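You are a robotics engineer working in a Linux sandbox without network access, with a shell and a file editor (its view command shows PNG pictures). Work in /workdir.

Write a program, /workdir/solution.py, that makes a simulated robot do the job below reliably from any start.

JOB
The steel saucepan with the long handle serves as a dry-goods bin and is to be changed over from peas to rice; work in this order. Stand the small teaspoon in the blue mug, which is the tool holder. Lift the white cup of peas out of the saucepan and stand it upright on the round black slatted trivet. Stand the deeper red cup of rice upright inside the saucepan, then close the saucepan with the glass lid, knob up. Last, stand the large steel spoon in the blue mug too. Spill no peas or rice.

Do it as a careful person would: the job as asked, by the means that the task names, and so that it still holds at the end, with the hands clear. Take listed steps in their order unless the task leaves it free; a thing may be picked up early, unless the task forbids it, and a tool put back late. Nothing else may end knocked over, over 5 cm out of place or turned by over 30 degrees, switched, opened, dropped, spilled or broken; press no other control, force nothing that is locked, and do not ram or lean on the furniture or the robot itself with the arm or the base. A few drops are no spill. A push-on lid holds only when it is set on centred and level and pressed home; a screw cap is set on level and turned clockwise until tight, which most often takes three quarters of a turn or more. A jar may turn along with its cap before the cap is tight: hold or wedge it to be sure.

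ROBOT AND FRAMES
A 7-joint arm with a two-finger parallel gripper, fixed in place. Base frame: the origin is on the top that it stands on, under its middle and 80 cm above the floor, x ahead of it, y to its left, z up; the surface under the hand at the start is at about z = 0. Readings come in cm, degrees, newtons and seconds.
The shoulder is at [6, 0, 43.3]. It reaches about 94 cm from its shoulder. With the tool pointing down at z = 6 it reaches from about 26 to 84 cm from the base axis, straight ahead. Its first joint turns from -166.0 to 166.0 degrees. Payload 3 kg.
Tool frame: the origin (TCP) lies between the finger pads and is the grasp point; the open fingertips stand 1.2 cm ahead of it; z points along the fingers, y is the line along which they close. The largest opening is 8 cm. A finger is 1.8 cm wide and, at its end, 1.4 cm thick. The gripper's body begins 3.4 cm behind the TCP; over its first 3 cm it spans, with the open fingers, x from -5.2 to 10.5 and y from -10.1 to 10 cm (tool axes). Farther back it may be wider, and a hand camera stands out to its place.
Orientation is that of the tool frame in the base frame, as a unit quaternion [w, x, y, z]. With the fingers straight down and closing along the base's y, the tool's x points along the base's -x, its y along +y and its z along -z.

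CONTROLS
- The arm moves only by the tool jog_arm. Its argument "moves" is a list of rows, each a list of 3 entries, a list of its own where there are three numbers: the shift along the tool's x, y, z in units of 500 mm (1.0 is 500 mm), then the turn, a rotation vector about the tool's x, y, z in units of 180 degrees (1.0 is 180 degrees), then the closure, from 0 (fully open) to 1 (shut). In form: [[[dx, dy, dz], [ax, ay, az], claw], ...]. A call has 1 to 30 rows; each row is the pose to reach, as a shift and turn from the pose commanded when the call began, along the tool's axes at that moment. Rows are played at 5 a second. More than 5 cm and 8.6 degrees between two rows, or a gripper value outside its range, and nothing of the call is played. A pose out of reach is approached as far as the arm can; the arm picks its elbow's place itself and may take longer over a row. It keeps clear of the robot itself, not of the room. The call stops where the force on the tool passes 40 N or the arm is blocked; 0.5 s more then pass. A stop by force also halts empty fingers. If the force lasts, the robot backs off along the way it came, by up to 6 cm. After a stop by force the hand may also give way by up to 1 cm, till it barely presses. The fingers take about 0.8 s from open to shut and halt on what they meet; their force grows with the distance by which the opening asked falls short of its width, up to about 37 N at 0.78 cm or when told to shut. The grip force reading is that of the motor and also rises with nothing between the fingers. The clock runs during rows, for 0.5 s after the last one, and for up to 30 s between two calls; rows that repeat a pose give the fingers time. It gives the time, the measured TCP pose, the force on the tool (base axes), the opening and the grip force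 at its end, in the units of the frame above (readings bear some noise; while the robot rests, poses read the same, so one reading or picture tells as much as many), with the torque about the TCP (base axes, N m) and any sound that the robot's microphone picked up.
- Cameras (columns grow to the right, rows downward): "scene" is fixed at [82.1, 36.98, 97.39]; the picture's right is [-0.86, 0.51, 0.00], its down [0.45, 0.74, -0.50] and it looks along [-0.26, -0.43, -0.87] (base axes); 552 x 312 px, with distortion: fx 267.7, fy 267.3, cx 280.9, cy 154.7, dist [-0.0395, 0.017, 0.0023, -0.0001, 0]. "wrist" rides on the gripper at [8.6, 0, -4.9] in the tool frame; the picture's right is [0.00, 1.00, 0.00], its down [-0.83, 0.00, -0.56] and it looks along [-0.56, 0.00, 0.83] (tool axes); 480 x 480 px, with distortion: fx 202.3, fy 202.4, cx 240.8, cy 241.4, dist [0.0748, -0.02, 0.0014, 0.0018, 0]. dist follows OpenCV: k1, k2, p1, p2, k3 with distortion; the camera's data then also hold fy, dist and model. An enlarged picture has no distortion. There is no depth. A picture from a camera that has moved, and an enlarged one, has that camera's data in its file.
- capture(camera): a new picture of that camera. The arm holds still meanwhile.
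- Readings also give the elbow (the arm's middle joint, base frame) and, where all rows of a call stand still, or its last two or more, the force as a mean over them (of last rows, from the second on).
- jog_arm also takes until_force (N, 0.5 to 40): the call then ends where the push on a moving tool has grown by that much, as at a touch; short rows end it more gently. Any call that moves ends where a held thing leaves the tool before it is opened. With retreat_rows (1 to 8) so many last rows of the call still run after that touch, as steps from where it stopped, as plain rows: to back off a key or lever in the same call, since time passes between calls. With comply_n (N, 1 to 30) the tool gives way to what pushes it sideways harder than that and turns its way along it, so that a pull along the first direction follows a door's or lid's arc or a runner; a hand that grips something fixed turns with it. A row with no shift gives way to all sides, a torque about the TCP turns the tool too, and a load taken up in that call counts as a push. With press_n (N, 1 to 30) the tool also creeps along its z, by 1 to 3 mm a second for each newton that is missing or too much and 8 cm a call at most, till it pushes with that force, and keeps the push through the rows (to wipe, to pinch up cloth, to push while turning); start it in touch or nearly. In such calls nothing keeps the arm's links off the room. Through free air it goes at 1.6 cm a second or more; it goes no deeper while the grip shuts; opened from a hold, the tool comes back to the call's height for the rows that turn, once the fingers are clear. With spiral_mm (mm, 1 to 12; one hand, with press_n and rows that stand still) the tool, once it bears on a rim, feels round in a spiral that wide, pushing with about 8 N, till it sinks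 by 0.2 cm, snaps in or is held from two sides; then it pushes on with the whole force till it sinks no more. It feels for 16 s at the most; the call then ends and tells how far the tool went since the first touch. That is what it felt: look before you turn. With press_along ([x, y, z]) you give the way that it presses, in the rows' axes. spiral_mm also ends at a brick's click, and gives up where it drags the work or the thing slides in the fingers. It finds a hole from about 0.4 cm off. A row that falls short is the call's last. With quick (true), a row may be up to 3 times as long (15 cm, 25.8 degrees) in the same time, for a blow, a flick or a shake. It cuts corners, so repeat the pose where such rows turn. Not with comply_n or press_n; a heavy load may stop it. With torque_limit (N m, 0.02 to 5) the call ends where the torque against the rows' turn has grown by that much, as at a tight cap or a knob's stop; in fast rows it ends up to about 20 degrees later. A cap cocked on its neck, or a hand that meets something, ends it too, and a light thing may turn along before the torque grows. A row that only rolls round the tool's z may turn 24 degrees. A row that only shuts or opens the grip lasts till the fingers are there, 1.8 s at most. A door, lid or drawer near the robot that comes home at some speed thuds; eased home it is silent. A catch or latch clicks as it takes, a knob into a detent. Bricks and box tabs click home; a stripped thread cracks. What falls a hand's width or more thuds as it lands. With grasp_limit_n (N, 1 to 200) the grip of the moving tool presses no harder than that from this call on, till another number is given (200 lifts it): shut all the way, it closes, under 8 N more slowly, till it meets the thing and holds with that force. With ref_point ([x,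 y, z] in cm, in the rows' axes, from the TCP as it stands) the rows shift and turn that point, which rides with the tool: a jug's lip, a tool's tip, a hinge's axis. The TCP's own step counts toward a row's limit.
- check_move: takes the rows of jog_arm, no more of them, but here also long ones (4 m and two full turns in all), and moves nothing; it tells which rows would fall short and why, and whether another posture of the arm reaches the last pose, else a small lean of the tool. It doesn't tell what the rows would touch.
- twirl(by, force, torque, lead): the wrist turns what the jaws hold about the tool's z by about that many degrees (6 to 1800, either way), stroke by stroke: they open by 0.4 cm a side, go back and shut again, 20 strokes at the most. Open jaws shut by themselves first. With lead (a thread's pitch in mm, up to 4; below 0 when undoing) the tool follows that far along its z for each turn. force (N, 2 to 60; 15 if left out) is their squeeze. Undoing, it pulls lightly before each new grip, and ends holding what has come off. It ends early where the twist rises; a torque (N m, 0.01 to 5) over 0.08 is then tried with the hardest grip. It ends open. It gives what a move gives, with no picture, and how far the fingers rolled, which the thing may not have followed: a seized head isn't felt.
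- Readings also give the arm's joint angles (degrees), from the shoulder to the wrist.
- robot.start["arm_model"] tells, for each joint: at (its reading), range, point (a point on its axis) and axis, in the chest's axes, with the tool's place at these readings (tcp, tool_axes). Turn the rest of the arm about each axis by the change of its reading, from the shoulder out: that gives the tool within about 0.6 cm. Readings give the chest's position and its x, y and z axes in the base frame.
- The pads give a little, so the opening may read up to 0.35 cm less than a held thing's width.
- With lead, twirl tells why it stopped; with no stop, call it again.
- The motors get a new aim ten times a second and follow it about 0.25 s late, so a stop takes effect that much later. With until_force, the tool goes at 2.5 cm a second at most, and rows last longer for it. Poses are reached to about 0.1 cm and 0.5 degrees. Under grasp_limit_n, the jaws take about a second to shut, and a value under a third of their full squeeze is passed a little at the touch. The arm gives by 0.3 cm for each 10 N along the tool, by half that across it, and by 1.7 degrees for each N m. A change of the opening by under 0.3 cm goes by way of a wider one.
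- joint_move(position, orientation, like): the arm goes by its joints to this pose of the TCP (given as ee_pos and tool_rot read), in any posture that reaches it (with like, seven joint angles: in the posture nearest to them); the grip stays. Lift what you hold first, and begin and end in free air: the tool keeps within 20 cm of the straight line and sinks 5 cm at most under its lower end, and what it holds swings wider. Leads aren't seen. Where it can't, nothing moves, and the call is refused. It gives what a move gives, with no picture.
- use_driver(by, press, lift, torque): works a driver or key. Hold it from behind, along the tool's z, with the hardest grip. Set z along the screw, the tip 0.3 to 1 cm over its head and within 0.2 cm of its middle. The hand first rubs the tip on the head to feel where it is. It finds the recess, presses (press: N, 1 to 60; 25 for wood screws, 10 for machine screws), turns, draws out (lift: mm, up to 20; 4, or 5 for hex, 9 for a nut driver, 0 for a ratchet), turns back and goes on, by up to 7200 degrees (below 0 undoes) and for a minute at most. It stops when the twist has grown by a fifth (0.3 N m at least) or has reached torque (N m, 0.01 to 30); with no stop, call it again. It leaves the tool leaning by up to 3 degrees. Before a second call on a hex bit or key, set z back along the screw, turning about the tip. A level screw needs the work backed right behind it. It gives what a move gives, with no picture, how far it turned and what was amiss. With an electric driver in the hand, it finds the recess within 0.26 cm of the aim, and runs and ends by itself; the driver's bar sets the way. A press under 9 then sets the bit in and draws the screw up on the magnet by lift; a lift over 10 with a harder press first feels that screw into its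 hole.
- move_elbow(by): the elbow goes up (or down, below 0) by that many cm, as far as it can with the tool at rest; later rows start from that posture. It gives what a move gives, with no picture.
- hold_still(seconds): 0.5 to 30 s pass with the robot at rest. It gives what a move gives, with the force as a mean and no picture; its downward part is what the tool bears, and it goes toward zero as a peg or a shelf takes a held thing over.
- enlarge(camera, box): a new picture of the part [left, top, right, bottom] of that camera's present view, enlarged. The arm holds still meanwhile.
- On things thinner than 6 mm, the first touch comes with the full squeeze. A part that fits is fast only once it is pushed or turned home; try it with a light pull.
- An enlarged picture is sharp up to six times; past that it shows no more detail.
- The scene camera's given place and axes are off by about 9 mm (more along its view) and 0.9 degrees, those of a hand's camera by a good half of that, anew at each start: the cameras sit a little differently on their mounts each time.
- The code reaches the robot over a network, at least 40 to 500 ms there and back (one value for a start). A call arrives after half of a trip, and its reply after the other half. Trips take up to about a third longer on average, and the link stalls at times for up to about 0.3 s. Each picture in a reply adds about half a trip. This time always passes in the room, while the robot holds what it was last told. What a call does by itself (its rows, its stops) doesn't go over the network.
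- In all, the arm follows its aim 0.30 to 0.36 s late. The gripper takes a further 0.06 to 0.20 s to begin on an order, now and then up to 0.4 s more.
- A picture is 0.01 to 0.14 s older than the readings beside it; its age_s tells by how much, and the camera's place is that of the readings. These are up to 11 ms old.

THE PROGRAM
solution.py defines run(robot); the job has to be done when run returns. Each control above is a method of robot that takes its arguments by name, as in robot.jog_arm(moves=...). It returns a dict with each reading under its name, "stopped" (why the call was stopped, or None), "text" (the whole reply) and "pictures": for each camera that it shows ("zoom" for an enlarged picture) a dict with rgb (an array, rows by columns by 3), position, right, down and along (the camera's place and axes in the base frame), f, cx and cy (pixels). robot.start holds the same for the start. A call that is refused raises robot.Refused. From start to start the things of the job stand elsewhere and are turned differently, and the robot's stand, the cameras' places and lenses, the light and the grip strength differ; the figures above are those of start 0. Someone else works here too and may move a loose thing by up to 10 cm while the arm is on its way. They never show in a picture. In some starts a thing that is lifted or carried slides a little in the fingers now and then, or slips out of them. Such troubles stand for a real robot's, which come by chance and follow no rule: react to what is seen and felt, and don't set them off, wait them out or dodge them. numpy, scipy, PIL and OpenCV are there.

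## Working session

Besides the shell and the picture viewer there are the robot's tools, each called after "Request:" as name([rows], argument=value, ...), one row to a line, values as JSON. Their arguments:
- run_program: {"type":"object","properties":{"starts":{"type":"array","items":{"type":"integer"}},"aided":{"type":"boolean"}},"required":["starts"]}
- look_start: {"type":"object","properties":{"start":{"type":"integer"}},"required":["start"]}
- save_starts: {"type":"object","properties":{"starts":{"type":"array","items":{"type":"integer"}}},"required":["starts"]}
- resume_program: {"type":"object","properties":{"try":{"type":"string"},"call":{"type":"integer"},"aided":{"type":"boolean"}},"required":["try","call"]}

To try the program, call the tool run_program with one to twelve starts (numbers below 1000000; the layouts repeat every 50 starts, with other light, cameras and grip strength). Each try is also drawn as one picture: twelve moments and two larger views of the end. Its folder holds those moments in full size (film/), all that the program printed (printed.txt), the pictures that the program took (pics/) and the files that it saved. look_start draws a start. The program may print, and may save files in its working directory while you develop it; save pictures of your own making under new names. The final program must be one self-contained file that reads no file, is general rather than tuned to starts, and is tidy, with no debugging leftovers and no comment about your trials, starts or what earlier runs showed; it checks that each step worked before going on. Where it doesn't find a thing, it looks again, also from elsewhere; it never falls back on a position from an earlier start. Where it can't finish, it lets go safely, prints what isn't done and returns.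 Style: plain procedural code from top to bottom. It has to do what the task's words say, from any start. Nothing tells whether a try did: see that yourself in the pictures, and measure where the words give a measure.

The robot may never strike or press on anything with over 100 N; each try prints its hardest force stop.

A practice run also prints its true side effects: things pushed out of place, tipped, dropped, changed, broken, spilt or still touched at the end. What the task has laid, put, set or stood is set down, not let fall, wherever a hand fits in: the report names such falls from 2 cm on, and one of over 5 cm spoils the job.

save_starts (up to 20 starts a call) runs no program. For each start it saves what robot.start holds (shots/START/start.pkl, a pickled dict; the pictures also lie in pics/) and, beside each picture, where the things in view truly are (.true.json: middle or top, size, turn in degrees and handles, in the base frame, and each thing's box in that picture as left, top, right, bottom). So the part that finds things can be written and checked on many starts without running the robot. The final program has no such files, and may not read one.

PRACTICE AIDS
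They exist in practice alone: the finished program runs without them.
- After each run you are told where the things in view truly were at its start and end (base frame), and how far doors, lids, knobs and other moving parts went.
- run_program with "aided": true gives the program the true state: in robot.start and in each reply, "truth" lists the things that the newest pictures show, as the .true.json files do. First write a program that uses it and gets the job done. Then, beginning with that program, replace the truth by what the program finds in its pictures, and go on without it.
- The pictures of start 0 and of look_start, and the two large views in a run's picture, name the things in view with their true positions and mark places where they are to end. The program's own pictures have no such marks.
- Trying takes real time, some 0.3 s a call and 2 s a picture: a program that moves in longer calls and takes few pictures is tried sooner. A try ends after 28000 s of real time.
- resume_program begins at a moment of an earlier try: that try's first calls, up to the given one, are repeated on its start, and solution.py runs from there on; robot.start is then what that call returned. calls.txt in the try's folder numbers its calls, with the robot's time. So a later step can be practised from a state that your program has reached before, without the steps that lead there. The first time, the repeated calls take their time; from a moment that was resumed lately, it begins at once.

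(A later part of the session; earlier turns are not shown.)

```bash
cd /workdir; cat dev/parts/1_geometry.py dev/parts/2_vision.py
```

```text
"""Change a saucepan over from peas to rice.

Lengths are in cm, angles in degrees, forces in N. A tool pose is [x, y, z, yaw, lean, roll]: the tool points down
with its camera opposite to the bearing of the yaw; the lean swings its fingers towards that bearing, the roll to
the left of it. The spot of a thing is [x, y, z of its foot, yaw].
"""
from contextlib import suppress
from itertools import product, tee
from types import SimpleNamespace

import cv2
import numpy as np
from scipy.optimize import least_squares
from scipy.spatial.transform import Rotation


class Trouble(Exception):
    """A step of the job could not be done."""


# ---------------------------------------------------------------- geometry

DOWN = np.diag([-1.0, 1.0, -1.0])
UP = np.array([0.0, 0.0, 1.0])


def unit(angle):
    """The level unit vector(s) of that bearing."""
    angle = np.radians(angle)
    return np.stack([np.cos(angle), np.sin(angle), np.zeros_like(angle)], -1)


def bearing(vector):
    return np.degrees(np.arctan2(vector[..., 1], vector[..., 0]))


def span(vector):
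    """The level length of the vector(s)."""
    return np.hypot(vector[..., 0], vector[..., 1])


def wrap(angle):
    return (angle + 180.0) % 360.0 - 180.0


def turning(axis, angle):
    return Rotation.from_rotvec(np.multiply(axis, angle), degrees=True).as_matrix()


def pose(place, yaw, lean=0.0, roll=0.0):
    return np.array([*place[:3], yaw, lean, roll], float)


def shifted(tool, shift):
    return tool + np.r_[shift, 0.0, 0.0, 0.0]


def axes(tool):
    """The tool's x, y and z axes as the columns of a matrix."""
    return turning(UP, tool[3]) @ turning([tool[5], -tool[4], 0.0], 1.0) @ DOWN


def pose_with_axes(place, frame, yaw_near):
    """The pose whose axes are the columns of frame, with its yaw within half a turn of yaw_near."""
    toward, tilt = bearing(frame[:, 2]), np.degrees(np.arccos(np.clip(-frame[2, 2], -1, 1)))
    yaw = bearing(turning(unit(toward + 90), tilt) @ frame @ DOWN[0])
    return pose(place, yaw_near + wrap(yaw - yaw_near), *tilt * unit(toward - yaw)[:2])


def placed(points, spots):
    """Points of a thing in the base frame, for one spot or for each of several."""
    spots = np.asarray(spots, float)[..., None, :]
    ahead, left = unit(spots[..., 3]), unit(spots[..., 3] + 90)
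    return spots[..., :3] + points[:, :1] * ahead + points[:, 1:2] * left + points[:, 2:] * UP


def ring(radius, height, count=72):
    return radius * unit(np.linspace(0, 360, count + 1)) + height * UP


def subdivided(points, parts):
    steps = np.linspace(0, len(points) - 1, parts * (len(points) - 1) + 1)
    return np.stack([np.interp(steps, np.arange(len(points)), column) for column in np.transpose(points)], -1)


# ---------------------------------------------------------------- the things of the job

SPOON_SIDE = np.array([(-9.5, 0, 0.2), (-9.4, 0.4, 0.2), (-9, 0.62, 0.2), (-7.5, 0.63, 0.15), (-6, 0.62, 0.3),
                       (-4, 0.56, 0.6), (-2, 0.47, 0.95), (0, 0.38, 1.35), (2, 0.34, 1.6), (3.3, 0.45, 1.45),
                       (4, 1.35, 1.4), (5, 1.87, 1.4), (6.2, 2.02, 1.4), (7.5, 1.8, 1.38), (8.6, 1.25, 1.35),
                       (9.3, 0.6, 1.35), (9.47, 0, 1.35)])
SPOON_EDGE = subdivided(np.vstack([SPOON_SIDE, SPOON_SIDE[-2::-1] * [1, -1, 1]]), 3)
SPOON_SCALE = {"large spoon": 1.0, "teaspoon": 0.74}
FACE_DOWN = 1.86    # the height of the large spoon's foot when it has fallen on its face
TURNED_OVER = np.array([(1, 0, -0.06), (0, -1, 0), (0, 0, -1)])
OUTLINES = {
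    "pea cup": [ring(4.85, 7.4)],
    "rice cup": [ring(4.55, 8.5)],
    "mug": [ring(3.95, 9.5)],
    "saucepan": [ring(8.95, 9.2)],
    "lid": [ring(9.05, 1.0), ring(7.85, 1.0)],
    "trivet": [ring(8.95, 1.6), ring(8.2, 1.7)],
    "large spoon": [SPOON_EDGE],
    "teaspoon": [SPOON_EDGE * SPOON_SCALE["teaspoon"]],
}
MUG_HANDLE = np.array([(5.6, 0, 7.9), (6.6, 0, 7.3), (7.2, 0, 6.2), (7.2, 0, 5), (6.6, 0, 3.8)])
COLOUR_CHANNEL = {"rice cup": 0, "pea cup": 1, "mug": 2}

# The room that each thing takes, as upright cylinders: x, y, top, radius.
SPOON_BULK = np.array([(-8.8, 0, 0.3, 0.7), (-7, 0, 0.3, 0.7), (-5, 0, 0.5, 0.7), (-3, 0, 0.9, 0.7), (-1, 0, 1.3, 0.7),
                       (1, 0, 1.6, 0.7), (3, 0, 1.8, 0.7), (5.5, 0, 1.5, 2), (7.5, 0, 1.5, 2)])
BULK = {
    "pea cup": np.array([(0, 0, 7.5, 4.8)]),
    "rice cup": np.array([(0, 0, 8.5, 4.5)]),
    "mug": np.array([(0, 0, 9.5, 4), (5.8, 0, 8.6, 2.4)]),
    "saucepan": np.array([(0, 0, 9.3, 9)]),
    "lid": np.array([(0, 0, 1.4, 9), (0, 0, 2.1, 7), (0, 0, 2.7, 5.5), (0, 0, 3.1, 4), (0, 0, 5.8, 2)]),
    "trivet": np.array([(0, 0, 1.8, 9)]),
    "large spoon": SPOON_BULK,
    "teaspoon": SPOON_BULK * SPOON_SCALE["teaspoon"],
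}
PAN_FLOOR, TRIVET_TOP, LID_SEAT, MUG_FLOOR = 0.5, 1.8, 9.1, 0.7
CUP_WALLS = {"pea cup": (4.5, 7.2, 8.0), "rice cup": (4.2, 7.6, 6.5)}    # radius, height and slope where it is pinched
KNOB_HEIGHT = 5.0
GRIP_WIDTHS = {"pea cup": (0.06, 1.2), "rice cup": (0.06, 1.2), "lid": (1.5, 4.6),
               "large spoon": (0.45, 1.7), "teaspoon": (0.45, 1.3)}


# ---------------------------------------------------------------- vision

CELL = 0.25


def mounted(view, mount):
    """Set the view's camera to its given place and axes, corrected by the mount's shift and turn."""
    given = np.stack([view.given["right"], view.given["down"], view.given["along"]], 1)
    view.place = view.given["position"] + given @ mount[:3]
    view.axes = given @ turning(mount[3:], 1.0)
    return view


def read_view(picture, mount):
    """A picture with its edges (strength, at twice the angle of the normal) and its red, green and blue parts."""
    rgb = cv2.GaussianBlur(picture["rgb"].astype(np.float32), (0, 0), 0.7)
    tone = 2 * np.sqrt(rgb + 4)
    slope = cv2.Sobel(tone, -1, 1, 0) + 1j * cv2.Sobel(tone, -1, 0, 1)
    size = np.sqrt(np.mean(abs(slope) ** 2, 2)) + 1e-6
    edges = np.mean(slope ** 2, 2) / (size * (size + 6))
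    others = np.maximum(np.roll(rgb, 1, 2), np.roll(rgb, 2, 2))
    colours = rgb > np.float32([1.7, 1.2, 1.4]) * others + 4
    layers = np.dstack([edges.real, edges.imag, np.ones_like(size)]).astype(np.float32)
    layers[440:] = 0    # the gripper's own body
    return mounted(SimpleNamespace(given=picture, layers=layers, colours=colours.astype(np.float32)), mount)


def pixels(view, points):
    """Where points show in the picture, as column + i * row."""
    seen = (points - view.place) @ view.axes
    x, y = (np.clip(seen[..., k] / np.maximum(seen[..., 2], 1e-3), -1.4, 1.4) for k in (0, 1))
    lens = view.given
    k1, k2, p1, p2, k3 = lens["dist"]
    r = x * x + y * y
    swell = 1 + r * (k1 + r * (k2 + r * k3))
    return (lens["cx"] + lens["f"] * (x * swell + 2 * p1 * x * y + p2 * (r + 2 * x * x))
            + 1j * (lens["cy"] + lens["fy"] * (y * swell + 2 * p2 * x * y + p1 * (r + 2 * y * y))))


def blank_out(view, image, points):
    """Clear the part of one of a view's images that a body with these corners covers."""
    at = pixels(view, points)
    cv2.fillConvexPoly(image, cv2.convexHull(np.int32([at.real, at.imag]).T.copy()), 0)
    return image


def sample(image, at):
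    return cv2.remap(image, at.real.astype(np.float32), at.imag.astype(np.float32), cv2.INTER_LINEAR)


def agreement(views, curves):
    """How well curves (each: trials x points x 3) run along the pictures' edges, from -1 to 1 for each trial."""
    total = count = full = 0
    for view, curve in product(views, curves):
        at = pixels(view, curve)
        found = sample(view.layers, (at[:, 1:] + at[:, :-1]) / 2)
        normal = -np.exp(2j * np.angle(np.diff(at)))
        total = total + np.sum(found[..., 0] * normal.real + found[..., 1] * normal.imag, 1)
        count = count + np.sum(found[..., 2], 1)
        full += at.shape[1]
    return total / np.maximum(count, 0.6 * full)


def climb(views, curves_of, start, steps, first=3):
    """The parameters near start whose curves agree best with the views, and that agreement."""
    best = np.array(start, float)
    for scale, count in ((1, first), (0.5, 2), (0.25, 2), (0.12, 2)):
        offsets = product(*[np.arange(-count, count + 1) * step * scale if step else [0] for step in steps])
        trials = best + np.array(list(offsets))
        scores = agreement(views, curves_of(trials))
        best = trials[scores.argmax()]
    return best, scores.max()


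def outlines(name, foot):
    """The curves by which a thing is known; a spoon whose foot is off the counter lies on its face."""
    return [curve @ TURNED_OVER if name in SPOON_SCALE and foot else curve for curve in OUTLINES[name]]


def refine(views, name, spot, first=3):
    """The best spot for a thing close to a spot, and its agreement."""
    steps = (0.2, 0.2, 0, 1.5 if name in SPOON_SCALE else 0)
    return climb(views, lambda spots: [placed(curve, spots) for curve in outlines(name, spot[2])], spot, steps, first)


def level_grid(centre, half, height):
    ticks = np.arange(-round(half / CELL), round(half / CELL) + 1) * CELL
    return np.stack(np.broadcast_arrays(centre[0] + ticks, centre[1] + ticks[:, None], height), -1)


def edges_from_above(views, grid):
    """The edges of all views, laid onto a level grid."""
    total = count = 0
    for view in views:
        at = pixels(view, grid)
        found = sample(view.layers, at)
        normal = np.sqrt(found[..., 0] + 1j * found[..., 1])
        per_y, per_x = np.gradient(at)
        angle = np.arctan2((normal.conj() * per_y).real, (normal.conj() * per_x).real)
        total = total + abs(normal) ** 2 * np.exp(2j * angle)
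        count = count + found[..., 2]
    field = total / np.maximum(count, 0.6 * len(views))
    return cv2.GaussianBlur(np.dstack([field.real, field.imag]).astype(np.float32), (0, 0), 0.7)


def colour_share(views, name, grid):
    """How much of the thing's colour the views show around each cell of the grid."""
    share = np.mean([sample(view.colours, pixels(view, grid))[..., COLOUR_CHANNEL[name]] for view in views], 0)
    return cv2.GaussianBlur(share, (0, 0), 4 / CELL)


def search(views, name, around, half, taken=()):
    """The best spot for a thing within half of a spot, and its agreement; taken lists (place, radius) to leave out."""
    curves = outlines(name, around[2])
    rim = int(span(curves[0]).max() / CELL) + 2
    grid = level_grid(around, half + rim * CELL, around[2] + curves[0][:, 2].mean())
    field = edges_from_above(views, grid)
    for place, radius in taken:
        field[span(grid - place[:3]) < radius] = 0
    grid = grid[rim:-rim, rim:-rim]
    scores, yaws = np.full(grid.shape[:2], -1, np.float32), np.zeros(grid.shape[:2])
    for yaw in range(0, 360, 4) if name in SPOON_SCALE else [around[3]]:
        stencil = np.zeros((2 * rim + 1, 2 * rim + 1, 2), np.float32)
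        for curve in curves:
            curve = placed(curve, [0, 0, 0, yaw])
            column, row = np.rint((curve[1:, :2] + curve[:-1, :2]).T / 2 / CELL).astype(int) + rim
            np.add.at(stencil, (row, column), -unit(2 * bearing(np.diff(curve, axis=0)))[:, :2] / len(curve))
        match = cv2.matchTemplate(field, stencil, cv2.TM_CCORR) / len(curves)
        yaws[match > scores] = yaw
        scores = np.maximum(scores, match)
    if name in COLOUR_CHANNEL:
        scores *= np.minimum(1, colour_share(views, name, grid - 4 * UP) / 0.1)
    fits = []
    for _ in range(4):
        cell = np.unravel_index(scores.argmax(), scores.shape)
        if scores[cell] > 0.1 or not fits:
            fits.append(refine(views, name, [*grid[cell][:2], around[2], yaws[cell]]))
        scores[span(grid - grid[cell]) < 1.5] = -1
    return max(fits, key=lambda fit: fit[1])


def calibrate(views, spots, mount, first):
    """The mount of the hand camera with which all views see the round things at the same spots."""
    sightings = []
    for view, (index, name) in product(views, enumerate(spots)):
        spot, score = refine([view], name, spots[name], first)
        if score > 0.45:
            height = spot[2] + OUTLINES[name][0][0, 2]
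            sightings.append((view, index, height, pixels(view, np.r_[spot[:2], height])))

    def misses(guess):
        for view in views:
            mounted(view, guess[:6])
        centres = guess[6:].reshape(-1, 2)
        off = np.array([pixels(view, np.r_[centres[k], height]) - at for view, k, height, at in sightings])
        return np.r_[off.real, off.imag, 0.3 * guess[:6]]

    guess = np.r_[mount, np.ravel([spot[:2] for spot in spots.values()])]
    for tolerance in (2.0, 0.5):
        guess = least_squares(misses, guess, loss="cauchy", f_scale=tolerance).x
    misses(guess)
    for spot, centre in zip(spots.values(), guess[6:].reshape(-1, 2)):
        spot[:2] = centre
    return guess[:6]
```

```bash
cd /workdir; cat dev/parts/3_arm.py dev/parts/4_find.py
```

```text
# ---------------------------------------------------------------- the arm and the room it needs

SHOULDER = np.array([6.0, 0.0, 43.3])
FOLDED, STRAIGHT = 21.5, 71.9    # the least and the greatest distance from shoulder to wrist
HAND_LENGTH, WRIST_OFFSET, SIDE_PIECE = 20.7, 8.8, 8.5
FINGERTIP, HALF_PAD = 1.2, 0.9
FULL_GRIP = 200
GENTLY = dict(step=1.2, turn=4)    # the pace for a filled cup
BASE_PLATE = np.array([(-20, -13, 0), (14.8, 21.7, 10.2)])    # two corners of the robot's own mounting plate

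# The hand as balls in the tool frame: x, y, z, radius.
HAND = np.array([(x, y, -3.4, 0) for x in np.linspace(-3.1, 3.1, 5) for y in np.linspace(-10.1, 10.1, 9)]
                + [(x, y, -9.3, 1.2) for x in (-3.1, 3.1) for y in np.linspace(-10.1, 10.1, 9)]
                + [(x, y, z, 0) for x in (-5.2, 7, 10.5) for y in (-4, 0, 4) for z in (-3.4, -9)]
                + [(0, 0, z, 5.5) for z in (-13, -18, -24)])


def outward(place):
    """The bearing of a place from the shoulder."""
    return bearing(place[:3] - SHOULDER)


def distance(place):
    """The level distance of a place from the shoulder."""
    return span(place[:3] - SHOULDER)


def wrist_yaw(yaw, place):
    """The same yaw, counted from the middle of the range that the wrist has at that place."""
    return outward(place) + 45 + wrap(yaw - outward(place) - 45)


def wrist_places(tool, swivels):
    """The wrist and the forearm's side piece, swivelled about the hand from their place nearest to the shoulder."""
    along = axes(tool)[:, 2]
    top = tool[:3] - HAND_LENGTH * along
    left = np.cross(SHOULDER - top, along)
    left = turning(np.outer(swivels, along), 1.0) @ left / np.linalg.norm(left)
    wrists = top + WRIST_OFFSET * np.cross(along, left)
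    return wrists, wrists - SIDE_PIECE * left


def stretch(tool):
    """The distance from shoulder to wrist at a pose, with the elbow up."""
    return np.linalg.norm(wrist_places(tool, [0])[0] - SHOULDER)


def in_reach(*poses, spare=0.4):
    return all(FOLDED < stretch(tool) < STRAIGHT - spare and abs(tool[3] - outward(tool) - 45) < 158 for tool in poses)


def eased(tool):
    """The pose, moved in or out as far as it takes to keep the elbow off both ends of its range."""
    while stretch(tool) < FOLDED + 1.5:
        tool = shifted(tool, 0.25 * unit(outward(tool)))
    return shifted(tool, min(0, STRAIGHT - 1 - stretch(tool)) * unit(outward(tool)))


def obstacles(job, without=()):
    """The cylinders of all things that stand or lie about."""
    rows = [np.c_[placed(BULK[name][:, :3], spot), BULK[name][:, 3]]
            for name, spot in job.spots.items() if name not in without and name != job.held]
    if job.in_mug and "mug" not in without:
        rows.append([[*job.spots["mug"][:2], 20 * SPOON_SCALE[job.in_mug[-1]], 5.5]])
    return np.vstack(rows)


def gap(balls, cylinders):
    """The least distance between any of the balls and any of the upright cylinders."""
    beside = np.maximum(span(balls[:, None] - cylinders) - cylinders[:, 3], 0)
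    above = np.maximum(balls[:, None, 2] - cylinders[:, 2], 0)
    return np.min(np.hypot(beside, above) - balls[:, 3:])


def plate_gap(balls):
    return np.min(np.linalg.norm(balls[:, :3] - np.clip(balls[:, :3], *BASE_PLATE), axis=1) - balls[:, 3])


def free_room(balls, cylinders):
    """How near balls come to the cylinders, the counter or the robot's plate."""
    return min(gap(balls, cylinders), np.min(balls[:, 2] - balls[:, 3]), plate_gap(balls))


def carried(balls, tool):
    """Balls of the tool frame in the base frame."""
    return np.c_[tool[:3] + balls[:, :3] @ axes(tool).T, balls[:, 3]]


def forearm(tool):
    """Wrist and forearm as balls, in every posture that the arm may choose for a pose."""
    wrists, sides = wrist_places(tool, np.arange(-100, 101, 20))
    lengths = np.linalg.norm(wrists - SHOULDER, axis=1)
    possible = lengths < max(STRAIGHT, lengths.min() + 0.8)
    ends = np.vstack([wrists[possible], sides[possible]])
    return np.c_[np.vstack([ends, ends + 0.15 * (SHOULDER - ends)]), np.full(2 * len(ends), 5.2)]


def clearance(job, poses, opening=0.0, touching=(), gone=()):
    """How near hand, wrist and forearm come to anything at these poses.

    The fingers may meet what touching names; what gone names will have left its place by then.
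    """
    everything, untouched = obstacles(job, gone), obstacles(job, [*touching, *gone])
    fingers = np.array([(0, side * (opening / 2 + out), z, 1)
                        for side in (-1, 1) for out, z in ((0.6, 0.2), (1.4, -2.4))])
    least = np.inf
    for tool in poses:
        body = np.vstack([carried(HAND, tool), forearm(tool)])
        least = min(least, free_room(body, everything), gap(carried(fingers, tool), untouched))
    return least


def between(start, stops, step, turn):
    """Poses from start through the stops, no farther apart than step and turn."""
    path = []
    for stop in stops:
        change = stop - start
        count = max(np.linalg.norm(change[:3]) / step, (abs(change[3]) + np.hypot(*change[4:])) / turn, 0.5)
        path += list(np.linspace(start, stop, int(np.ceil(count - 1e-6)) + 1)[1:])
        start = stop
    return path


def as_rows(job, path):
    """Poses as rows of a call; the rotation vectors run on past half a turn without a jump."""
    frame, rows, last = axes(job.tool), [], np.zeros(3)
    for tool in path:
        turn = Rotation.from_matrix(frame.T @ axes(tool)).as_rotvec() / np.pi
        last = min(turn, turn * (1 - 2 / max(np.linalg.norm(turn), 1e-6)), key=lambda way: np.linalg.norm(way - last))
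        rows.append([((tool[:3] - job.tool[:3]) @ frame / 50).tolist(), last.tolist(), 1 - job.opening / 8])
    return rows


def note(job, reply, yaw_near):
    """Keep the robot's newest readings and the pose of its tool."""
    w, x, y, z = reply["tool_rot"]
    job.reply = reply
    job.tool = pose_with_axes(reply["ee_pos"], Rotation.from_quat([x, y, z, w]).as_matrix(), yaw_near)


def jog(job, *stops, step=3.8, turn=7.5, rest=1, **options):
    """Move through the poses; False if a force or the arm's reach ended the move."""
    path = list(stops) or [job.tool]
    while path:
        path = between(job.tool, path, step, turn)
        part, path = path[:20], path[20:]
        rows = as_rows(job, part if path else part + part[-1:] * rest)
        note(job, job.robot.jog_arm(moves=rows, **options), part[-1][3])
        if job.held and not holds(job):
            lost, job.held = job.held, None
            raise Trouble(f"the fingers have lost the {lost}")
        if "left the tool" in str(job.reply["stopped"]):    # it is still there, and has only shifted
            path = part[1 + np.linalg.norm(part - job.tool, axis=1).argmin():] + path
        elif job.reply["stopped"] or "out of reach" in job.reply["text"]:
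            return False
    return True


def go(job, *stops, **options):
    if not jog(job, *stops, **options):
        raise Trouble(f"the arm was held up ({job.reply['stopped'] or 'out of reach'})")


def touch(job, stop, force, step=0.15):
    """Feel towards a pose; True if something was met on the way."""
    return not jog(job, stop, step=step, until_force=force) and bool(job.reply["stopped"])


def grip(job, force=FULL_GRIP):
    job.opening = 0.0
    jog(job, rest=3, grasp_limit_n=force)


def holds(job):
    """Whether the opening and the grip force fit the thing that the hand should hold."""
    least, most = GRIP_WIDTHS[job.held]
    return least < job.reply["grip_width"] < most and job.reply["finger_force"] > 0.45


def release(job, opening):
    job.held, job.load, job.opening = None, None, opening
    jog(job, rest=3, grasp_limit_n=FULL_GRIP)


def withdraw(job, shift):
    """Take the fingers out of a narrow place, then open them and rise."""
    jog(job, shifted(job.tool, shift), step=1)
    job.opening = 8.0
    jog(job, eased(shifted(job.tool, 4 * UP)), eased(shifted(job.tool, 8 * UP)))


def load_room(job, poses):
    """How near what the hand holds comes to anything at these poses."""
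    return free_room(np.vstack([carried(job.load, tool) for tool in poses]), obstacles(job)) if job.held else np.inf


def route(job, goal):
    """The lowest way up, across and down to a pose on which the hand and what it holds stay clear."""
    lowest = max(job.tool[2], goal[2])
    for height in np.arange(lowest, max(lowest, 40) + 1, 3):
        first, last = (shifted(tool, (height - tool[2]) * UP) for tool in (job.tool, goal))
        across = [eased(tool) for tool in [first] + between(first, [last], 3, 12)]
        if min(clearance(job, across, 8), load_room(job, across)) > 2:
            break
    return [eased(tool) for tool in between(job.tool, [first, last, goal], 10, 30)[:-1]] + [goal]


def arm_can(job, stops):
    """Ask the robot whether its joints allow the way through these poses."""
    reply = job.robot.check_move(moves=as_rows(job, between(job.tool, stops, 25, 40)[:30]))
    return "every row is in reach" in reply["text"]


def travel(job, goal):
    """Go to a pose in free air, over whatever is on the way, and end with the elbow up."""
    if np.linalg.norm(goal[:3] - job.tool[:3]) < 2 and np.abs(goal[3:] - job.tool[3:]).max() < 8:
        go(job, goal)
    else:
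        go(job, *route(job, goal), **(GENTLY if job.held in CUP_WALLS else {}))
        note(job, job.robot.move_elbow(by=30), goal[3])


def straighten_arm(job):
    """Near its base the arm may fold up or wind its shoulder round; unwind it high over the counter."""
    joints = job.reply["joint angles"]
    if not job.held and (max(abs(joints[2]), abs(joints[4])) > 50 or joints[3] > 168):
        up, out = max(0, 40 - job.tool[2]), max(0, 42 - distance(job.tool))
        jog(job, shifted(job.tool, up * UP + out * unit(outward(job.tool))))
        home = pose(50 * unit(job.edge[3] - 90) + 42 * UP, job.edge[3] - 45)
        x, y, z, w = Rotation.from_matrix(axes(home)).as_quat().tolist()
        like = [job.edge[3] - 90, 10, 0, 110, 0, 60, -45]
        with suppress(job.robot.Refused):
            note(job, job.robot.joint_move(position=home[:3].tolist(), orientation=[w, x, y, z], like=like), home[3])


def choose(job, plans):
    """Of (cost, poses), the poses of the cheapest that the arm can travel to and follow; None if there is none.

    When a step keeps failing, chance weighs in more and more, so that other ways get their turn.
    """
    chance = np.random.default_rng(job.attempt).random(len(plans)) * max(0, job.attempt - 5) / 3
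    for index in np.argsort([cost for cost, _ in plans] + chance)[:25]:
        poses = plans[index][1]
        if arm_can(job, route(job, poses[0]) + poses[1:]):
            return poses
    return None


def effort(job, tool):
    """A cost for a pose: leaning the hand, and turning it from where it is."""
    return np.hypot(*tool[4:]) / 20 + abs(tool[3] - job.tool[3]) / 300


# ---------------------------------------------------------------- finding things

SEEN = 0.42     # the agreement from which a thing counts as found

# The heights at which the foot of each thing may be.
FEET = {"pea cup": (0, PAN_FLOOR, TRIVET_TOP), "rice cup": (0, PAN_FLOOR), "lid": (0, LID_SEAT),
        "mug": (0,), "trivet": (0,), "saucepan": (0,),
        **{name: (0, FACE_DOWN * scale) for name, scale in SPOON_SCALE.items()}}

# Distance from the base, bearing, height, yaw and lean (camera up) of the poses that overlook the counter.
OVERLOOKS = [(58, 18, 42, -90, 12), (48, 15, 43, 0, 14), (50, -10, 43, 0, 14),
             (62, -8, 42, 90, 15), (52, 0, 42, 180, 25), (74, 8, 38, 180, 42)]


def look(job):
    """A view of the hand camera, without the parts that the fingers or a held cup hide."""
    view = read_view(job.robot.capture(camera="wrist")["pictures"]["wrist"], job.mount)
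    finger = np.array([(x, job.reply["grip_width"] / 2 + y, z, 0) for x in (-1.1, 1.1)
                       for y, z in ((-0.1, 1.3), (1.6, 1.3), (-0.1, -3), (3, -3))])
    for balls in [finger, finger * [1, -1, 1, 1]] + ([job.load] if job.held in CUP_WALLS else []):
        blank_out(view, view.layers, carried(balls, job.tool)[:, :3])
    return view


def overlook(job, heading, stations):
    views = []
    for radius, side, height, yaw, lean in stations:
        jog(job, pose(radius * unit(heading + side) + height * UP, heading + side + yaw, -lean))
        views.append(look(job))
    return views


def coloured_spot(views, name, around):
    """Roughly where a cup or the mug stands, by its colour."""
    grid = level_grid(around, 55, 4.5)
    share = colour_share(views, name, grid)
    return np.r_[grid[np.unravel_index(share.argmax(), share.shape)][:2], 0, 0]


def taken_by_others(job, name):
    """The places where other things would mislead the search for this one."""
    alike = {"lid": ["trivet"], "trivet": ["lid"], "pea cup": ["rice cup", "mug"], "rice cup": ["mug"]}
    others = ["lid", "trivet", "saucepan", *SPOON_SCALE] if name in SPOON_SCALE else alike.get(name, [])
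    return [(placed(cylinder[None, :3], job.spots[other])[0], cylinder[3] + 0.3)
            for other in others if other not in (name, job.held) and other in job.spots for cylinder in BULK[other]]


def counter_edge(views, spots):
    """The counter's front edge, which runs past the trivet and the lid: a point on it and the bearing across it."""
    middle = (spots["trivet"][:3] + spots["lid"][:3]) / 2
    across = bearing(spots["lid"] - spots["trivet"]) + 90
    if unit(across) @ (middle - spots["saucepan"][:3]) < 0:
        across += 180
    line = np.linspace([0, -35, 0], [0, 35, 0], 60)
    (offset, across), score = climb(
        views, lambda trials: [placed(line, np.c_[middle + trials[:, :1] * unit(trials[:, 1]), trials[:, 1]])],
        [14, across], (0.35, 0.6), 34)
    return np.r_[middle + offset * unit(across), across], score


def handle_bearing(views, mug):
    """The way that the mug's handle points."""
    trials = np.array([[*mug[:3], yaw] for yaw in range(0, 360, 4)])
    body = placed(np.vstack([ring(4.4, 0), ring(4.4, 9.5)]), mug)
    handles = placed(MUG_HANDLE, trials)
    blue = [sample(blank_out(view, view.colours.copy(), body), pixels(view, handles)) for view in views]
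    return trials[np.mean(blue, (0, 2))[:, COLOUR_CHANNEL["mug"]].argmax(), 3]


def grain(views, spot):
    """How much the edges around a spot all run one way, as the trivet's slats do."""
    return np.linalg.norm(edges_from_above(views, level_grid(spot, 5, TRIVET_TOP)).mean((0, 1)))


def depth(job, places):
    """How far places lie in from the counter's front edge."""
    return (job.edge[:3] - places[..., :3]) @ unit(job.edge[3])


def read_survey(job, views, middle):
    """Find all things and the hand camera's true mount; returns the names of what stayed doubtful."""
    job.spots = spots = {name: coloured_spot(views, name, middle) for name in COLOUR_CHANNEL}
    spots["saucepan"] = spots["pea cup"].copy()
    spots["pea cup"][2] = PAN_FLOOR
    job.mount = calibrate(views, spots, job.mount, 18)
    first = search(views, "trivet", middle, 60)[0]
    second = search(views, "trivet", middle, 60, [(first, 10)])[0]
    spots["lid"], spots["trivet"] = sorted((first, second), key=lambda spot: grain(views, spot))
    job.mount = calibrate(views, spots, job.mount, 7)
    spots["mug"][3] = handle_bearing(views, spots["mug"])
    scores = {name: max(refine([view], name, spot)[1] for view in views) for name, spot in spots.items()}
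    job.edge, scores["counter's edge"] = counter_edge(views, spots)
    for name in SPOON_SCALE:
        spots[name], scores[name] = search(views, name, middle, 42, taken_by_others(job, name))
    return [name for name, score in scores.items() if score < 0.9 * SEEN]


def survey(job):
    """Overlook the part of the counter that the scene camera watches, until all things of the job are found."""
    scene = job.robot.start["pictures"]["scene"]
    watched = scene["position"] - scene["along"] * scene["position"][2] / scene["along"][2]
    go(job, shifted(job.tool, (43 - job.tool[2]) * UP))
    views = overlook(job, bearing(watched) - 10, OVERLOOKS[1:2])
    job.heading = bearing(coloured_spot(views + [read_view(scene, np.zeros(6))], "pea cup", watched)) + 10
    for swing in (0, 14, -14):
        doubtful = read_survey(job, overlook(job, job.heading + swing, OVERLOOKS), np.r_[65 * unit(job.heading), 0])
        if not doubtful:
            return
    raise Trouble("not found: " + ", ".join(doubtful))


def viewpoints(job, place, away):
    """Plans for poses that have a place in the middle of the picture, best from a side other than those in away."""
    tilts = [job.grasp[0][4:]] if job.held in CUP_WALLS else [(lean, 0) for lean in (-40, -20, 0, 20)]
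    plans = []
    for yaw, (lean, roll), far in product(range(-90, 181, 45), tilts, (30, 40, 52)):
        tool = pose(place, outward(place) + yaw, lean, roll)
        tool[:3] -= axes(tool) @ ([8.6, 0, -4.9] + far * np.array([-0.45, 0, 0.89]))
        if (tool[2] > 20 and distance(tool) > 32 and depth(job, tool) < 42 and in_reach(tool, spare=2)
                and min(clearance(job, [tool], 8), load_room(job, [tool])) > 2):
            near = sum(max(0, 25 - np.linalg.norm(tool[:3] - other[:3])) for other in away)
            plans.append((far / 10 + abs(lean + 25) / 25 + near / 4 + abs(tool[3] - job.tool[3]) / 300, [tool]))
    return plans


def sight(job, views, name, half, feet, least=SEEN):
    """Search the views for a thing with its foot at one of those heights, and note where it is."""
    around = job.spots[name]
    fits = [search(views, name, np.r_[around[:2], foot, around[3]], half, taken_by_others(job, name)) for foot in feet]
    doubt = 0.04 * (name in SPOON_SCALE)    # a spoon seldom lies on its face
    spot, score = max(fits, key=lambda fit: fit[1] - doubt * bool(fit[0][2]))
    if score > least:
        job.spots[name] = spot
    return score > least


def locate(job, name):
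    """Find a thing near where it was last seen; failing that, look from elsewhere and farther around."""
    feet = FEET[name] if name in SPOON_SCALE else job.spots[name][2:3]
    least = 0.8 * SEEN if job.held == "lid" else SEEN    # the lid's rim hides much of what is under it
    if not sight(job, [look(job)], name, 12, feet, least):
        look_around_for(job, name)


def look_around_for(job, name):
    """Look for a thing from up to four other sides, in ever wider circles."""
    stood, views = [job.tool], []
    for half in (20, 30, 45, 45):
        straighten_arm(job)
        poses = choose(job, viewpoints(job, job.spots[name][:3], stood))
        if poses:
            travel(job, poses[0])
            stood.append(job.tool)
            views.append(look(job))
            if sight(job, views[-1:], name, half, FEET[name]) or sight(job, views, name, half, FEET[name]):
                return
    raise Trouble(f"the {name} is not to be seen")


def review(job):
    """Look at all things again, since any of them may have been moved into the way."""
    travel(job, pose(50 * unit(job.heading) + 43 * UP, job.heading))
    views = overlook(job, job.heading, OVERLOOKS[1:])
    for name, spot in list(job.spots.items()):
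        sight(job, views, name, 12, spot[2:3])
    job.spots["mug"][3] = handle_bearing(views, job.spots["mug"])


def check_unmoved(job, name):
    """A last look from close by, before the hand acts on where a thing was seen."""
    views, spot = [look(job)], job.spots[name]
    found, score = search(views, name, spot, 11, taken_by_others(job, name))
    if span(found - spot) > 1 and score > refine(views, name, spot)[1] + 0.18:
        job.spots[name] = found if score > SEEN else spot
        raise Trouble(f"the {name} has moved")


def line_up(job, name, planner, *details):
    """Go to the first pose of a plan, look at the thing from there and plan anew, until it stays where it was seen."""
    for _ in range(4):
        poses, before = planner(job, *details), job.spots[name]
        if poses is None:
            look_around_for(job, name)
            break
        travel(job, poses[0])
        locate(job, name)
        change = job.spots[name] - before
        slight = np.all(abs(change) < (0.25, 0.25, 0.1, 1.5))
        nudged = [(0, [shifted(tool, change[:3]) for tool in poses])] if slight else []
        poses = span(change) < 1.5 and (planner(job, *details) or choose(job, nudged))
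        if poses:
            travel(job, poses[0])
            return poses
    raise Trouble(f"the hand finds no way to the {name}")
```

```bash
cd /workdir; cat dev/parts/5_skills.py
```

```text
# ---------------------------------------------------------------- cups and lid: take and set down

HOVER = 10 * UP


def lower(job, *stops):
    """Go down into a narrow place, and stop at anything that is in the way."""
    if not jog(job, *stops, step=1.5, until_force=5) and job.tool[2] > stops[-1][2] + 0.5:
        raise Trouble("something is in the hand's way")


def front_bias(job, tool):
    """A cost for a hand that reaches in behind the things, where the stove and the kitchen's other things stand."""
    return depth(job, carried(HAND, tool)).max() / 10


def fold_bias(tool):
    """A cost for a pose so near the base that the arm is all but folded up."""
    return max(0, FOLDED + 3 - stretch(tool))


def plan_cup_pinch(job, name):
    """Poses that come down with one finger inside a cup's wall and one outside."""
    (radius, height, slope), cup, pan = CUP_WALLS[name], job.spots[name][:3], job.spots["saucepan"][:3]
    in_pan, plans = span(cup - pan) < 9, []
    for side, flip in product(range(-120, 121, 15) if in_pan else range(-60, 61, 15), (-1, 1)):
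        place = cup + radius * unit(job.edge[3] + side) + height * UP
        tool = pose(place, wrist_yaw(job.edge[3] + side + 90 * flip, place), 0, slope * flip)
        over = shifted(tool, -3 * axes(tool)[:, 2])
        hover = shifted(over, HOVER - 3 * UP)
        room = clearance(job, [tool], 2.2, [name, "saucepan"] if in_pan else [name])
        wedged = in_pan and span(place - pan) > 4.9    # no room for the outer finger
        towards_lid = -unit(tool[3]) @ unit(bearing(job.spots["lid"] - job.spots["trivet"]))
        if in_reach(over, tool) and room > 0.2 and not wedged:
            cost = front_bias(job, tool) + fold_bias(hover) / 2 - min(room, 2) - towards_lid
            plans.append((cost, [eased(hover), over, tool]))
    return choose(job, plans)


def plan_knob_grasp(job):
    """Poses that come down round the lid's knob."""
    place = job.spots["lid"][:3] + KNOB_HEIGHT * UP
    most = distance(job.spots["saucepan"]) - 21    # the lean that the wrist can keep up over the saucepan
    plans = []
    for yaw, lean in product(outward(place) + np.arange(-90, 181, 30), (0, 12, 22, 30, 36, 42)):
        tool = pose(place, yaw, -lean)
        if lean < most and in_reach(tool) and clearance(job, [tool], 7, ["lid"]) > 0.6:
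            plans.append((effort(job, tool), [shifted(tool, HOVER), tool]))
    return choose(job, plans)


def take(job, name, poses, opening):
    """Close on a cup or on the lid at the last of the poses, and lift it a little."""
    job.opening = opening
    go(job, poses[0], rest=3, grasp_limit_n=FULL_GRIP)
    lower(job, *poses[1:])
    check_unmoved(job, name)
    if name in CUP_WALLS:    # close beside the wall, the fingers have room to go deeper
        job.opening = 1.0
        jog(job, rest=2)
        touch(job, shifted(poses[-1], 0.8 * axes(poses[-1])[:, 2]), 3)
    grip(job)
    across = axes(job.tool)[:, ::2]    # the fingers centre the thing only along the line on which they close
    grasp = shifted(poses[-1], across @ across.T @ (job.tool - poses[-1])[:3])
    top, radius = BULK[name][0, 2:]
    hull = placed(np.vstack([ring(radius, 0, 24), ring(radius, top, 24)]), job.spots[name])
    job.held, job.grasp = name, (grasp, job.spots[name])
    job.load = np.c_[(hull - grasp[:3]) @ axes(grasp), np.zeros(len(hull))]
    go(job, shifted(job.tool, 2 * UP), step=0.5)


def standing_place(job, support):
    """The place nearest to the middle of the support that is not too near the robot and its plate."""
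    for far, way in product(np.arange(0, 5.1, 0.25), range(0, 360, 15)):
        place = job.spots[support][:3] + far * unit(way)
        if plate_gap(np.array([[*place, BULK[job.held][0, 3]]])) > 0.6 and distance(place) > 20.6:
            return place
    raise Trouble(f"there is no room on the {support}")


def plan_set_down(job, support, height, above):
    """Poses that stand the held thing, as level as it was taken, at that height on the support."""
    grasp, spot = job.grasp
    foot, plans = standing_place(job, support) + height * UP, []
    for swing in range(-180, 180, 15):
        place = foot + turning(UP, swing) @ (grasp[:3] - spot[:3])
        tool = pose(place, wrist_yaw(grasp[3] + swing, place), *grasp[4:])
        room = clearance(job, [tool], job.reply["grip_width"] + 2, [support, "rice cup"]) if in_reach(tool) else 0
        if room > 0.2:
            hover = shifted(tool, above * UP)
            cost = effort(job, tool) + front_bias(job, tool) / 3 + fold_bias(hover) - min(room, 2)
            plans.append((cost, [eased(hover), tool]))
    return choose(job, plans)


def set_down(job, support, height, above, opening):
    """Carry the held thing to the support, lower it until the support bears it, and let go."""
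    name = job.held
    _, goal = line_up(job, support, plan_set_down, support, height, above)
    lower(job, shifted(goal, 1.5 * UP))
    check_unmoved(job, support)
    if not touch(job, shifted(goal, -1.2 * UP), 4):
        raise Trouble(f"the {support} is not under the {name}")
    job.spots[name] = np.r_[standing_place(job, support)[:2], height, 0]
    release(job, opening)
    withdraw(job, -3.5 * axes(job.tool)[:, 2])


def stands_on(job, name, support, height, within):
    return span(job.spots[name] - job.spots[support]) < within and job.spots[name][2] == height


def move_cup(job, name, support, height, above):
    if job.held != name:
        take(job, name, line_up(job, name, plan_cup_pinch, name), 2.2)
    set_down(job, support, height, above, 1.8)
    locate(job, name)
    if not stands_on(job, name, support, height, 5.5):
        raise Trouble(f"the {name} does not stand squarely on the {support}")


# ---------------------------------------------------------------- sliding things along the counter

LEANS = (25, 18, 34, 40, 45)    # of a hand that reaches out with its fingertips


def fingertip_pose(point, yaw, lean):
    """The pose, camera up by the lean, in which the lowest edge of the fingertips is at a point."""
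    tool = pose(point, yaw, -lean)
    return shifted(tool, -axes(tool) @ [-HALF_PAD * np.sign(lean), 0, FINGERTIP])


def level(job, stops):
    """The same poses at the tool's present height."""
    return [shifted(stop, (job.tool[2] - stop[2]) * UP) for stop in stops]


def drag(job, name, force, planner, *details):
    """Press the shut fingertips onto a thing and slide it."""
    hover, start, end = line_up(job, name, planner, *details)
    job.opening = 0.0
    go(job, hover, rest=3, grasp_limit_n=FULL_GRIP)
    lower(job, shifted(start, 1.5 * UP))
    check_unmoved(job, name)
    if touch(job, shifted(start, -1.2 * UP), 2):
        press = dict(press_n=force, press_along=(-UP @ axes(job.tool)).tolist())
        jog(job, rest=5, **press)
        jog(job, *level(job, [end]), step=0.6, turn=2.5, rest=2, **press)
        job.spots[name] = job.spots[name] + np.r_[(end - start)[:2] / 2, 0, 0]
    withdraw(job, 3 * UP)
    locate(job, name)


def plan_lid_drag(job):
    """Poses that draw the lid closer by its near rim."""
    lid = job.spots["lid"]
    plans = []
    for aside, lean, goal in product(range(-45, 46, 15), (30, 26, 36, 42), (81, 83, 84.5, 88)):
        pull = outward(lid) + 180 + aside
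        shift = (distance(lid) - goal) / np.cos(np.radians(aside)) * unit(pull)
        start = fingertip_pose(lid[:3] + 8.45 * unit(pull) + 1.15 * UP, wrist_yaw(pull - aside / 2, lid), lean)
        slide = between(start, [shifted(start, shift)], 2, 8)
        rims = np.array([(*(lid[:3] + tool[:3] - start[:3]), 9) for tool in slide])
        if distance(lid) > goal + 1 and in_reach(start) and 7 < depth(job, rims[-1]) < 18.5:
            room = clearance(job, [start] + slide, 0, ["lid"])
            crowded = max(0, 0.5 - gap(rims, obstacles(job, ["lid"])))
            if room > 0.3:
                cost = abs(aside) / 15 + abs(lean - 31) / 12 + goal / 3 + 3 * crowded
                plans.append((cost, [shifted(start, HOVER), start, slide[-1]]))
    return choose(job, plans)


# ---------------------------------------------------------------- spoons

PINCH = {"teaspoon": 3.2, "large spoon": 4.2}    # how far from the end of its handle a spoon is pinched
LIGHT_PINCH = 3.9    # the force up to which it swings between the pads
HINGE = 58    # the angle to which it is raised
PRESS_POINTS = np.array([(6.2, 0, 1.4), (-6.5, 0, 0.3), (8.9, 0, 1.2)])    # bowl, handle and tip, the surest first


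def section(name):
    """The width of a lying spoon, and the height of its edges, at the rear of the pads, where they bear on it."""
    length, half, top = SPOON_SIDE.T * SPOON_SCALE[name]
    at = length[0] + PINCH[name] - HALF_PAD
    return 1.95 * np.interp(at, length, half), np.interp(at, length, top) - 0.1


def pinch_plans(job, name, spot, margin=0.0, sides=(-1, 1)):
    """Plans to pinch the handle of a spoon at that spot, with the bowl on either side of the hand (1: the camera's)."""
    place = placed(np.array([[PINCH[name] - 9.5 * SPOON_SCALE[name], 0, FINGERTIP - spot[2]]]), spot)[0]
    inward = depth(job, np.array([place, place - 4 * unit(spot[3])])).min()    # should it slip, it skids handle first
    plans = []
    for rank, side in enumerate(sides):
        tool = pose(place, wrist_yaw(spot[3] + 90 + 90 * side, place))
        swung = [pose(place, tool[3] + way * 8 * margin) for way in (-1, 1)]
        if in_reach(*swung, spare=0.4 + margin) and inward > 1.5 + margin:
            room = clearance(job, [tool], section(name)[0] + 1.2, [name])
            if room > 0.5 + margin / 2:
                plans.append((rank - min(room, 3) / 2, [shifted(tool, HOVER), tool]))
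    return plans


def plan_pinch(job, name):
    return choose(job, pinch_plans(job, name, job.spots[name]))


def spoon_room(job, name, spot, without=()):
    """How near a spoon at that spot comes to other things, and to the two edges of the counter's free strip."""
    balls = np.c_[placed(BULK[name][:, :3], spot) * [1, 1, 0], BULK[name][:, 3]]
    inward = depth(job, balls)
    return np.array([gap(balls, obstacles(job, [name, *without])), inward.min() - 1, 25 - inward.max()])


def slid(spot, point, slide):
    """A spot or a pose after a turn about a point and a shift; the slide is [x, y, z, turn]."""
    return np.r_[point + slide[:3] + turning(UP, slide[3]) @ (spot[:3] - point), spot[3] + slide[3], spot[4:]]


def apart(spot, other):
    """A measure for the shift and the turn between two spots."""
    return span(spot - other) + abs(wrap(spot[3] - other[3])) / 2


def spots_around(spot):
    return [spot + np.r_[turning(UP, outward(spot)) @ [ahead, left, 0], turn]
            for ahead, left, turn in product(range(-26, 15, 2), range(-14, 15, 2), range(-90, 91, 30))]


def ways_to_press(job, name, point):
    """The poses in which the fingertips can press on a lying spoon at that point."""
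    tools = [fingertip_pose(point, wrist_yaw(job.spots[name][3] + yaw, point), lean)
             for yaw, lean in product(range(0, 360, 15), (0, -18, *LEANS)) if depth(job, point) > 0.8]
    return [tool for tool in tools if in_reach(tool, spare=0.2) and clearance(job, [tool], 0, [name]) > 0.4]


def slide_plans(job, name, starts, point, slide):
    """Plans for the hand to make a slide from any of those starts."""
    plans = []
    for start in starts:
        end = slid(start, point, slide)
        if in_reach(end, spare=0.2) and clearance(job, [end], gone=[name]) > 0.4:
            room = clearance(job, between(start, [end], 3, 15), gone=[name])
            askew = abs(np.sin(np.radians(start[3] - job.spots[name][3])))
            if room > 0.4:
                plans.append((effort(job, start) + askew - min(room, 2), [shifted(start, HOVER), start, end]))
    return plans


def plan_slide(job, name, goals):
    """Poses that slide a spoon to the first of those spots that it can be slid to."""
    spot = job.spots[name]
    least = np.minimum(0.6, spoon_room(job, name, spot) - 0.2)
    for press, untried in zip(PRESS_POINTS[:, None] * SPOON_SCALE[name] - spot[2] * UP, tee(goals, len(PRESS_POINTS))):
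        point = placed(press, spot)[0]
        starts = ways_to_press(job, name, point)
        for goal in untried if starts else ():
            slide = np.r_[placed(press, goal)[0] - point, wrap(goal[3] - spot[3])]
            way = (slid(spot, point, part * slide) for part in np.linspace(1, 0.1, 10))
            if all(all(spoon_room(job, name, passed) > least) for passed in way):
                poses = choose(job, slide_plans(job, name, starts, point, slide))
                if poses:
                    return poses
    return None


def plan_slide_to_pinch(job, name, least=1):
    """A short slide that brings a spoon to where its handle can be pinched, best not too near the robot."""
    now = job.spots[name]
    spots = [spot for spot in spots_around(now) if apart(spot, now) > least]
    spots.sort(key=lambda spot: apart(spot, now) + 2 * max(0, 48 - distance(spot)))
    goals = (spot for margin, spot in product((1.5, 0.5), spots)
             if min(spoon_room(job, name, spot)) > margin / 2 and pinch_plans(job, name, spot, margin))
    return plan_slide(job, name, goals)


def plan_slide_aside(job, name):
    """The slide that takes the large spoon out of the way between the robot and another thing."""
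    spot, way = job.spots["large spoon"], job.spots[name][:3] - 10 * unit(outward(job.spots[name]))
    spots = np.array([spot] + spots_around(spot))
    room = np.minimum(10, span(placed(SPOON_BULK[:, :3], spots) - way).min(1))
    order = np.argsort([apart(goal, spot) / 10 for goal in spots] - room)
    return plan_slide(job, "large spoon", spots[order[room[order] > room[0] + 2]])


def held_points(job, points):
    """Points of the held spoon in the tool frame, once it has swung about the rear of the pads."""
    height, foot = section(job.held)[1], job.spots[job.held][2]
    along = points[:, 0] + 9.5 * SPOON_SCALE[job.held] - PINCH[job.held] + HALF_PAD
    above = (points[:, 2] - height) * (-1 if foot else 1)
    cos, sin, _ = unit(HINGE)
    return np.c_[job.side * (along * cos + above * sin - HALF_PAD), points[:, 1],
                 FINGERTIP - height - foot / 2 + along * sin - above * cos]


def pinch_lightly(job, name, low):
    """Press a spoon flat, then close on its edges so lightly that it can swing in the fingers."""
    width = 0.93 * section(name)[0]
    touch(job, low, 3)
    go(job, shifted(job.tool, 0.6 * UP), step=0.2)
    job.opening = width + 1.3
    jog(job, rest=2)
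    touch(job, shifted(low, -0.6 * UP), 2)
    down = job.tool[2] < low[2] + 0.4
    if job.spots[name][2]:    # a spoon on its face has its handle in the air
        go(job, shifted(job.tool, job.spots[name][2] / 2 * UP))
    for tried in range(14 if down else 0):
        job.opening = width
        if jog(job, rest=3):
            force = job.reply["finger_force"]
            if 2 - tried / 20 < force < LIGHT_PINCH:
                return
            width += min(force - 3, 5) / 80 if force > 0.6 else -0.04
        job.opening = width + 1
        jog(job, rest=2)
    release(job, width + 1.3)
    raise Trouble(f"the fingers get no hold on the {name}")


def tighten(job):
    """Turn a light pinch into a firm grip. From so narrow an opening the gripper does not heed every order."""
    for force in (10, 13, 16):
        grip(job, force)
        if job.reply["finger_force"] > 8:
            grip(job)
            return True
    return False


def has_swung(job, low):
    """Whether the held spoon points down as it should: set a little steeper, its tip must meet the counter."""
    tool = pose(low, low[3], 15 * job.side)
    points = held_points(job, OUTLINES[job.held][0]) @ axes(tool).T
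    tool = eased(shifted(tool, -points[points[:, 2].argmin()] - low[2] * UP))
    above, below = shifted(tool, 1.5 * UP), shifted(tool, -1.3 * UP)
    if clearance(job, [below], 2) < 0.5 or not arm_can(job, [above, below]):
        return True
    go(job, above)
    met = touch(job, below, 1.5, 0.2)
    go(job, above)
    return met


def lay_flat(job, low):
    """Go down with the held spoon, which gives way between the pads as its bowl meets the counter, and let go."""
    name, yaw = job.held, low[3] + 90 + 90 * job.side
    job.held, job.spots[name] = None, np.r_[low[:2] + (9.5 * SPOON_SCALE[name] - PINCH[name]) * unit(yaw)[:2], 0, yaw]
    jog(job, shifted(low, 0.4 * UP), step=0.8, turn=3, until_force=10)
    release(job, job.reply["grip_width"] + 1.2)
    withdraw(job, 3 * UP)
    locate(job, name)


def take_spoon(job, name):
    """Pinch the handle, raise it with the bowl left on the counter, and hold the spoon fast at that angle."""
    job.takes += 1
    if job.takes % 3 == 0 and plan_slide_to_pinch(job, name, 3):    # it is not to be had where it lies
        drag(job, name, 4, plan_slide_to_pinch, name, 3)
    for _ in range(5):
        if plan_pinch(job, name):
            break
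        if name == "teaspoon" and not plan_slide_to_pinch(job, name):
            drag(job, "large spoon", 4, plan_slide_aside, name)
        else:
            drag(job, name, 4, plan_slide_to_pinch, name)
    hover, low = line_up(job, name, plan_pinch, name)
    job.opening = 0.0
    go(job, hover, rest=3, grasp_limit_n=FULL_GRIP)
    lower(job, shifted(low, (1.2 + job.spots[name][2]) * UP))
    check_unmoved(job, name)
    pinch_lightly(job, name, low)
    job.held, job.side = name, 1 if abs(wrap(low[3] - job.spots[name][3])) > 90 else -1
    job.load = np.c_[held_points(job, BULK[name][:, :3] * [1, 1, 0.5]), BULK[name][:, 3]]
    rise = held_points(job, OUTLINES[name][0])[:, 2].max() - FINGERTIP - job.spots[name][2] / 2
    go(job, shifted(job.tool, rise * UP), step=0.8, rest=3)
    raised, firm = job.tool, tighten(job)
    if firm:
        go(job, shifted(raised, 2 * UP))
    if not (firm and has_swung(job, low)):
        go(job, raised)
        lay_flat(job, low)
        raise Trouble(f"the {name} does not sit right in the fingers")
    job.takes = 0


def plan_lay_down(job):
    """Poses that lay the held spoon on a free spot, where it can be taken anew."""
    name, plans = job.held, []
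    for far, inward, turn in product(range(46, 76, 3), (7, 11, 15, 19), range(0, 360, 30)):
        place = SHOULDER * [1, 1, 0] + far * unit(job.edge[3] - 90)
        spot = np.r_[place + (depth(job, place) - inward) * unit(job.edge[3]), job.edge[3] + turn]
        room = min(*spoon_room(job, name, spot), 72 - distance(placed(SPOON_SIDE * SPOON_SCALE[name], spot)).max())
        if room < 1 or not pinch_plans(job, name, spot, 1.5, [-1]):
            continue
        for cost, (_, low) in pinch_plans(job, name, spot, 0.5, [job.side]):
            start = pose(low, low[3], -8 * job.side)
            start[2] -= np.min(held_points(job, OUTLINES[name][0]) @ axes(start)[2]) + low[2]
            plans.append((cost - min(room, 4) + effort(job, start), [shifted(start, 3 * UP), start, low]))
    return choose(job, plans)


def lay_down(job):
    """Lay the held spoon back on the counter, bowl first."""
    poses = plan_lay_down(job)
    if poses is None:
        raise Trouble(f"there is no room to lay the {job.held} down")
    above, start, low = poses
    travel(job, above)
    touch(job, start, 4, 0.5)
    grip(job, 1)
    lay_flat(job, low)


def plan_into_mug(job):
    """Poses to see the mug from, over it and just under its floor, with the held spoon leaning back a little.

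    A last one, deeper still, only makes sure that no joint comes near its end.
    """
    mug = job.spots["mug"]
    tip = held_points(job, SPOON_SIDE[-1:] * SPOON_SCALE[job.held])[0]
    slant = np.degrees(np.arctan2(job.side * tip[0], tip[2] - FINGERTIP))
    plans = []
    for swing, tilt in product(range(-90, 91, 15), (4, 8, 12, 16, 20)):
        heading = outward(mug) + swing
        tool = pose(mug, wrist_yaw(heading + 90 - 90 * job.side, mug), job.side * (slant + tilt))
        ahead = 1.0 if job.in_mug else tilt / 7 - 2
        aside = 0.7 * np.sin(2.1 * job.attempt) * len(job.in_mug)
        tool[:3] += ahead * unit(heading) + aside * unit(heading + 90) + MUG_FLOOR * UP - axes(tool) @ tip
        above, below = shifted(tool, (11 + 5 * len(job.in_mug)) * UP), shifted(tool, -1.2 * UP)
        if in_reach(tool, below) and clearance(job, [tool], 3, ["mug"]) > 0.5:
            back = shifted(above, -8 * (job.side > 0) * unit(heading))
            plans.append((abs(swing) / 30 + abs(tilt - 7) / 4, [back, above, below, shifted(below, -1.5 * UP)]))
    return choose(job, plans)


def lower_into_mug(job, above, below):
    """Feel down until the spoon stands on the mug's floor."""
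    try:
        landed = touch(job, below, 2, 0.4) and job.tool[2] < below[2] + 2.7
    except Trouble:    # it has slipped out right over the mug, and a look will tell where it went
        return
    if not landed:
        go(job, shifted(job.tool, (above[2] - job.tool[2]) * UP), step=1.5)
        raise Trouble(f"the {job.held} does not go down onto the mug's floor")
    check_unmoved(job, "mug")


def stand_spoon(job, name):
    if job.held and (job.attempt % 3 == 2 or not plan_into_mug(job)):
        lay_down(job)
    if not job.held:
        take_spoon(job, name)
    _, above, below, _ = line_up(job, "mug", plan_into_mug)
    go(job, above)
    lower_into_mug(job, above, below)
    release(job, 3.0)
    withdraw(job, -4 * axes(job.tool)[:, 2])
    job.spots[name] = job.spots["mug"]
    if sight(job, [look(job)], name, 16, FEET[name], SEEN + 0.13):
        raise Trouble(f"the {name} has fallen beside the mug")
    job.in_mug.append(name)
    del job.spots[name]
```

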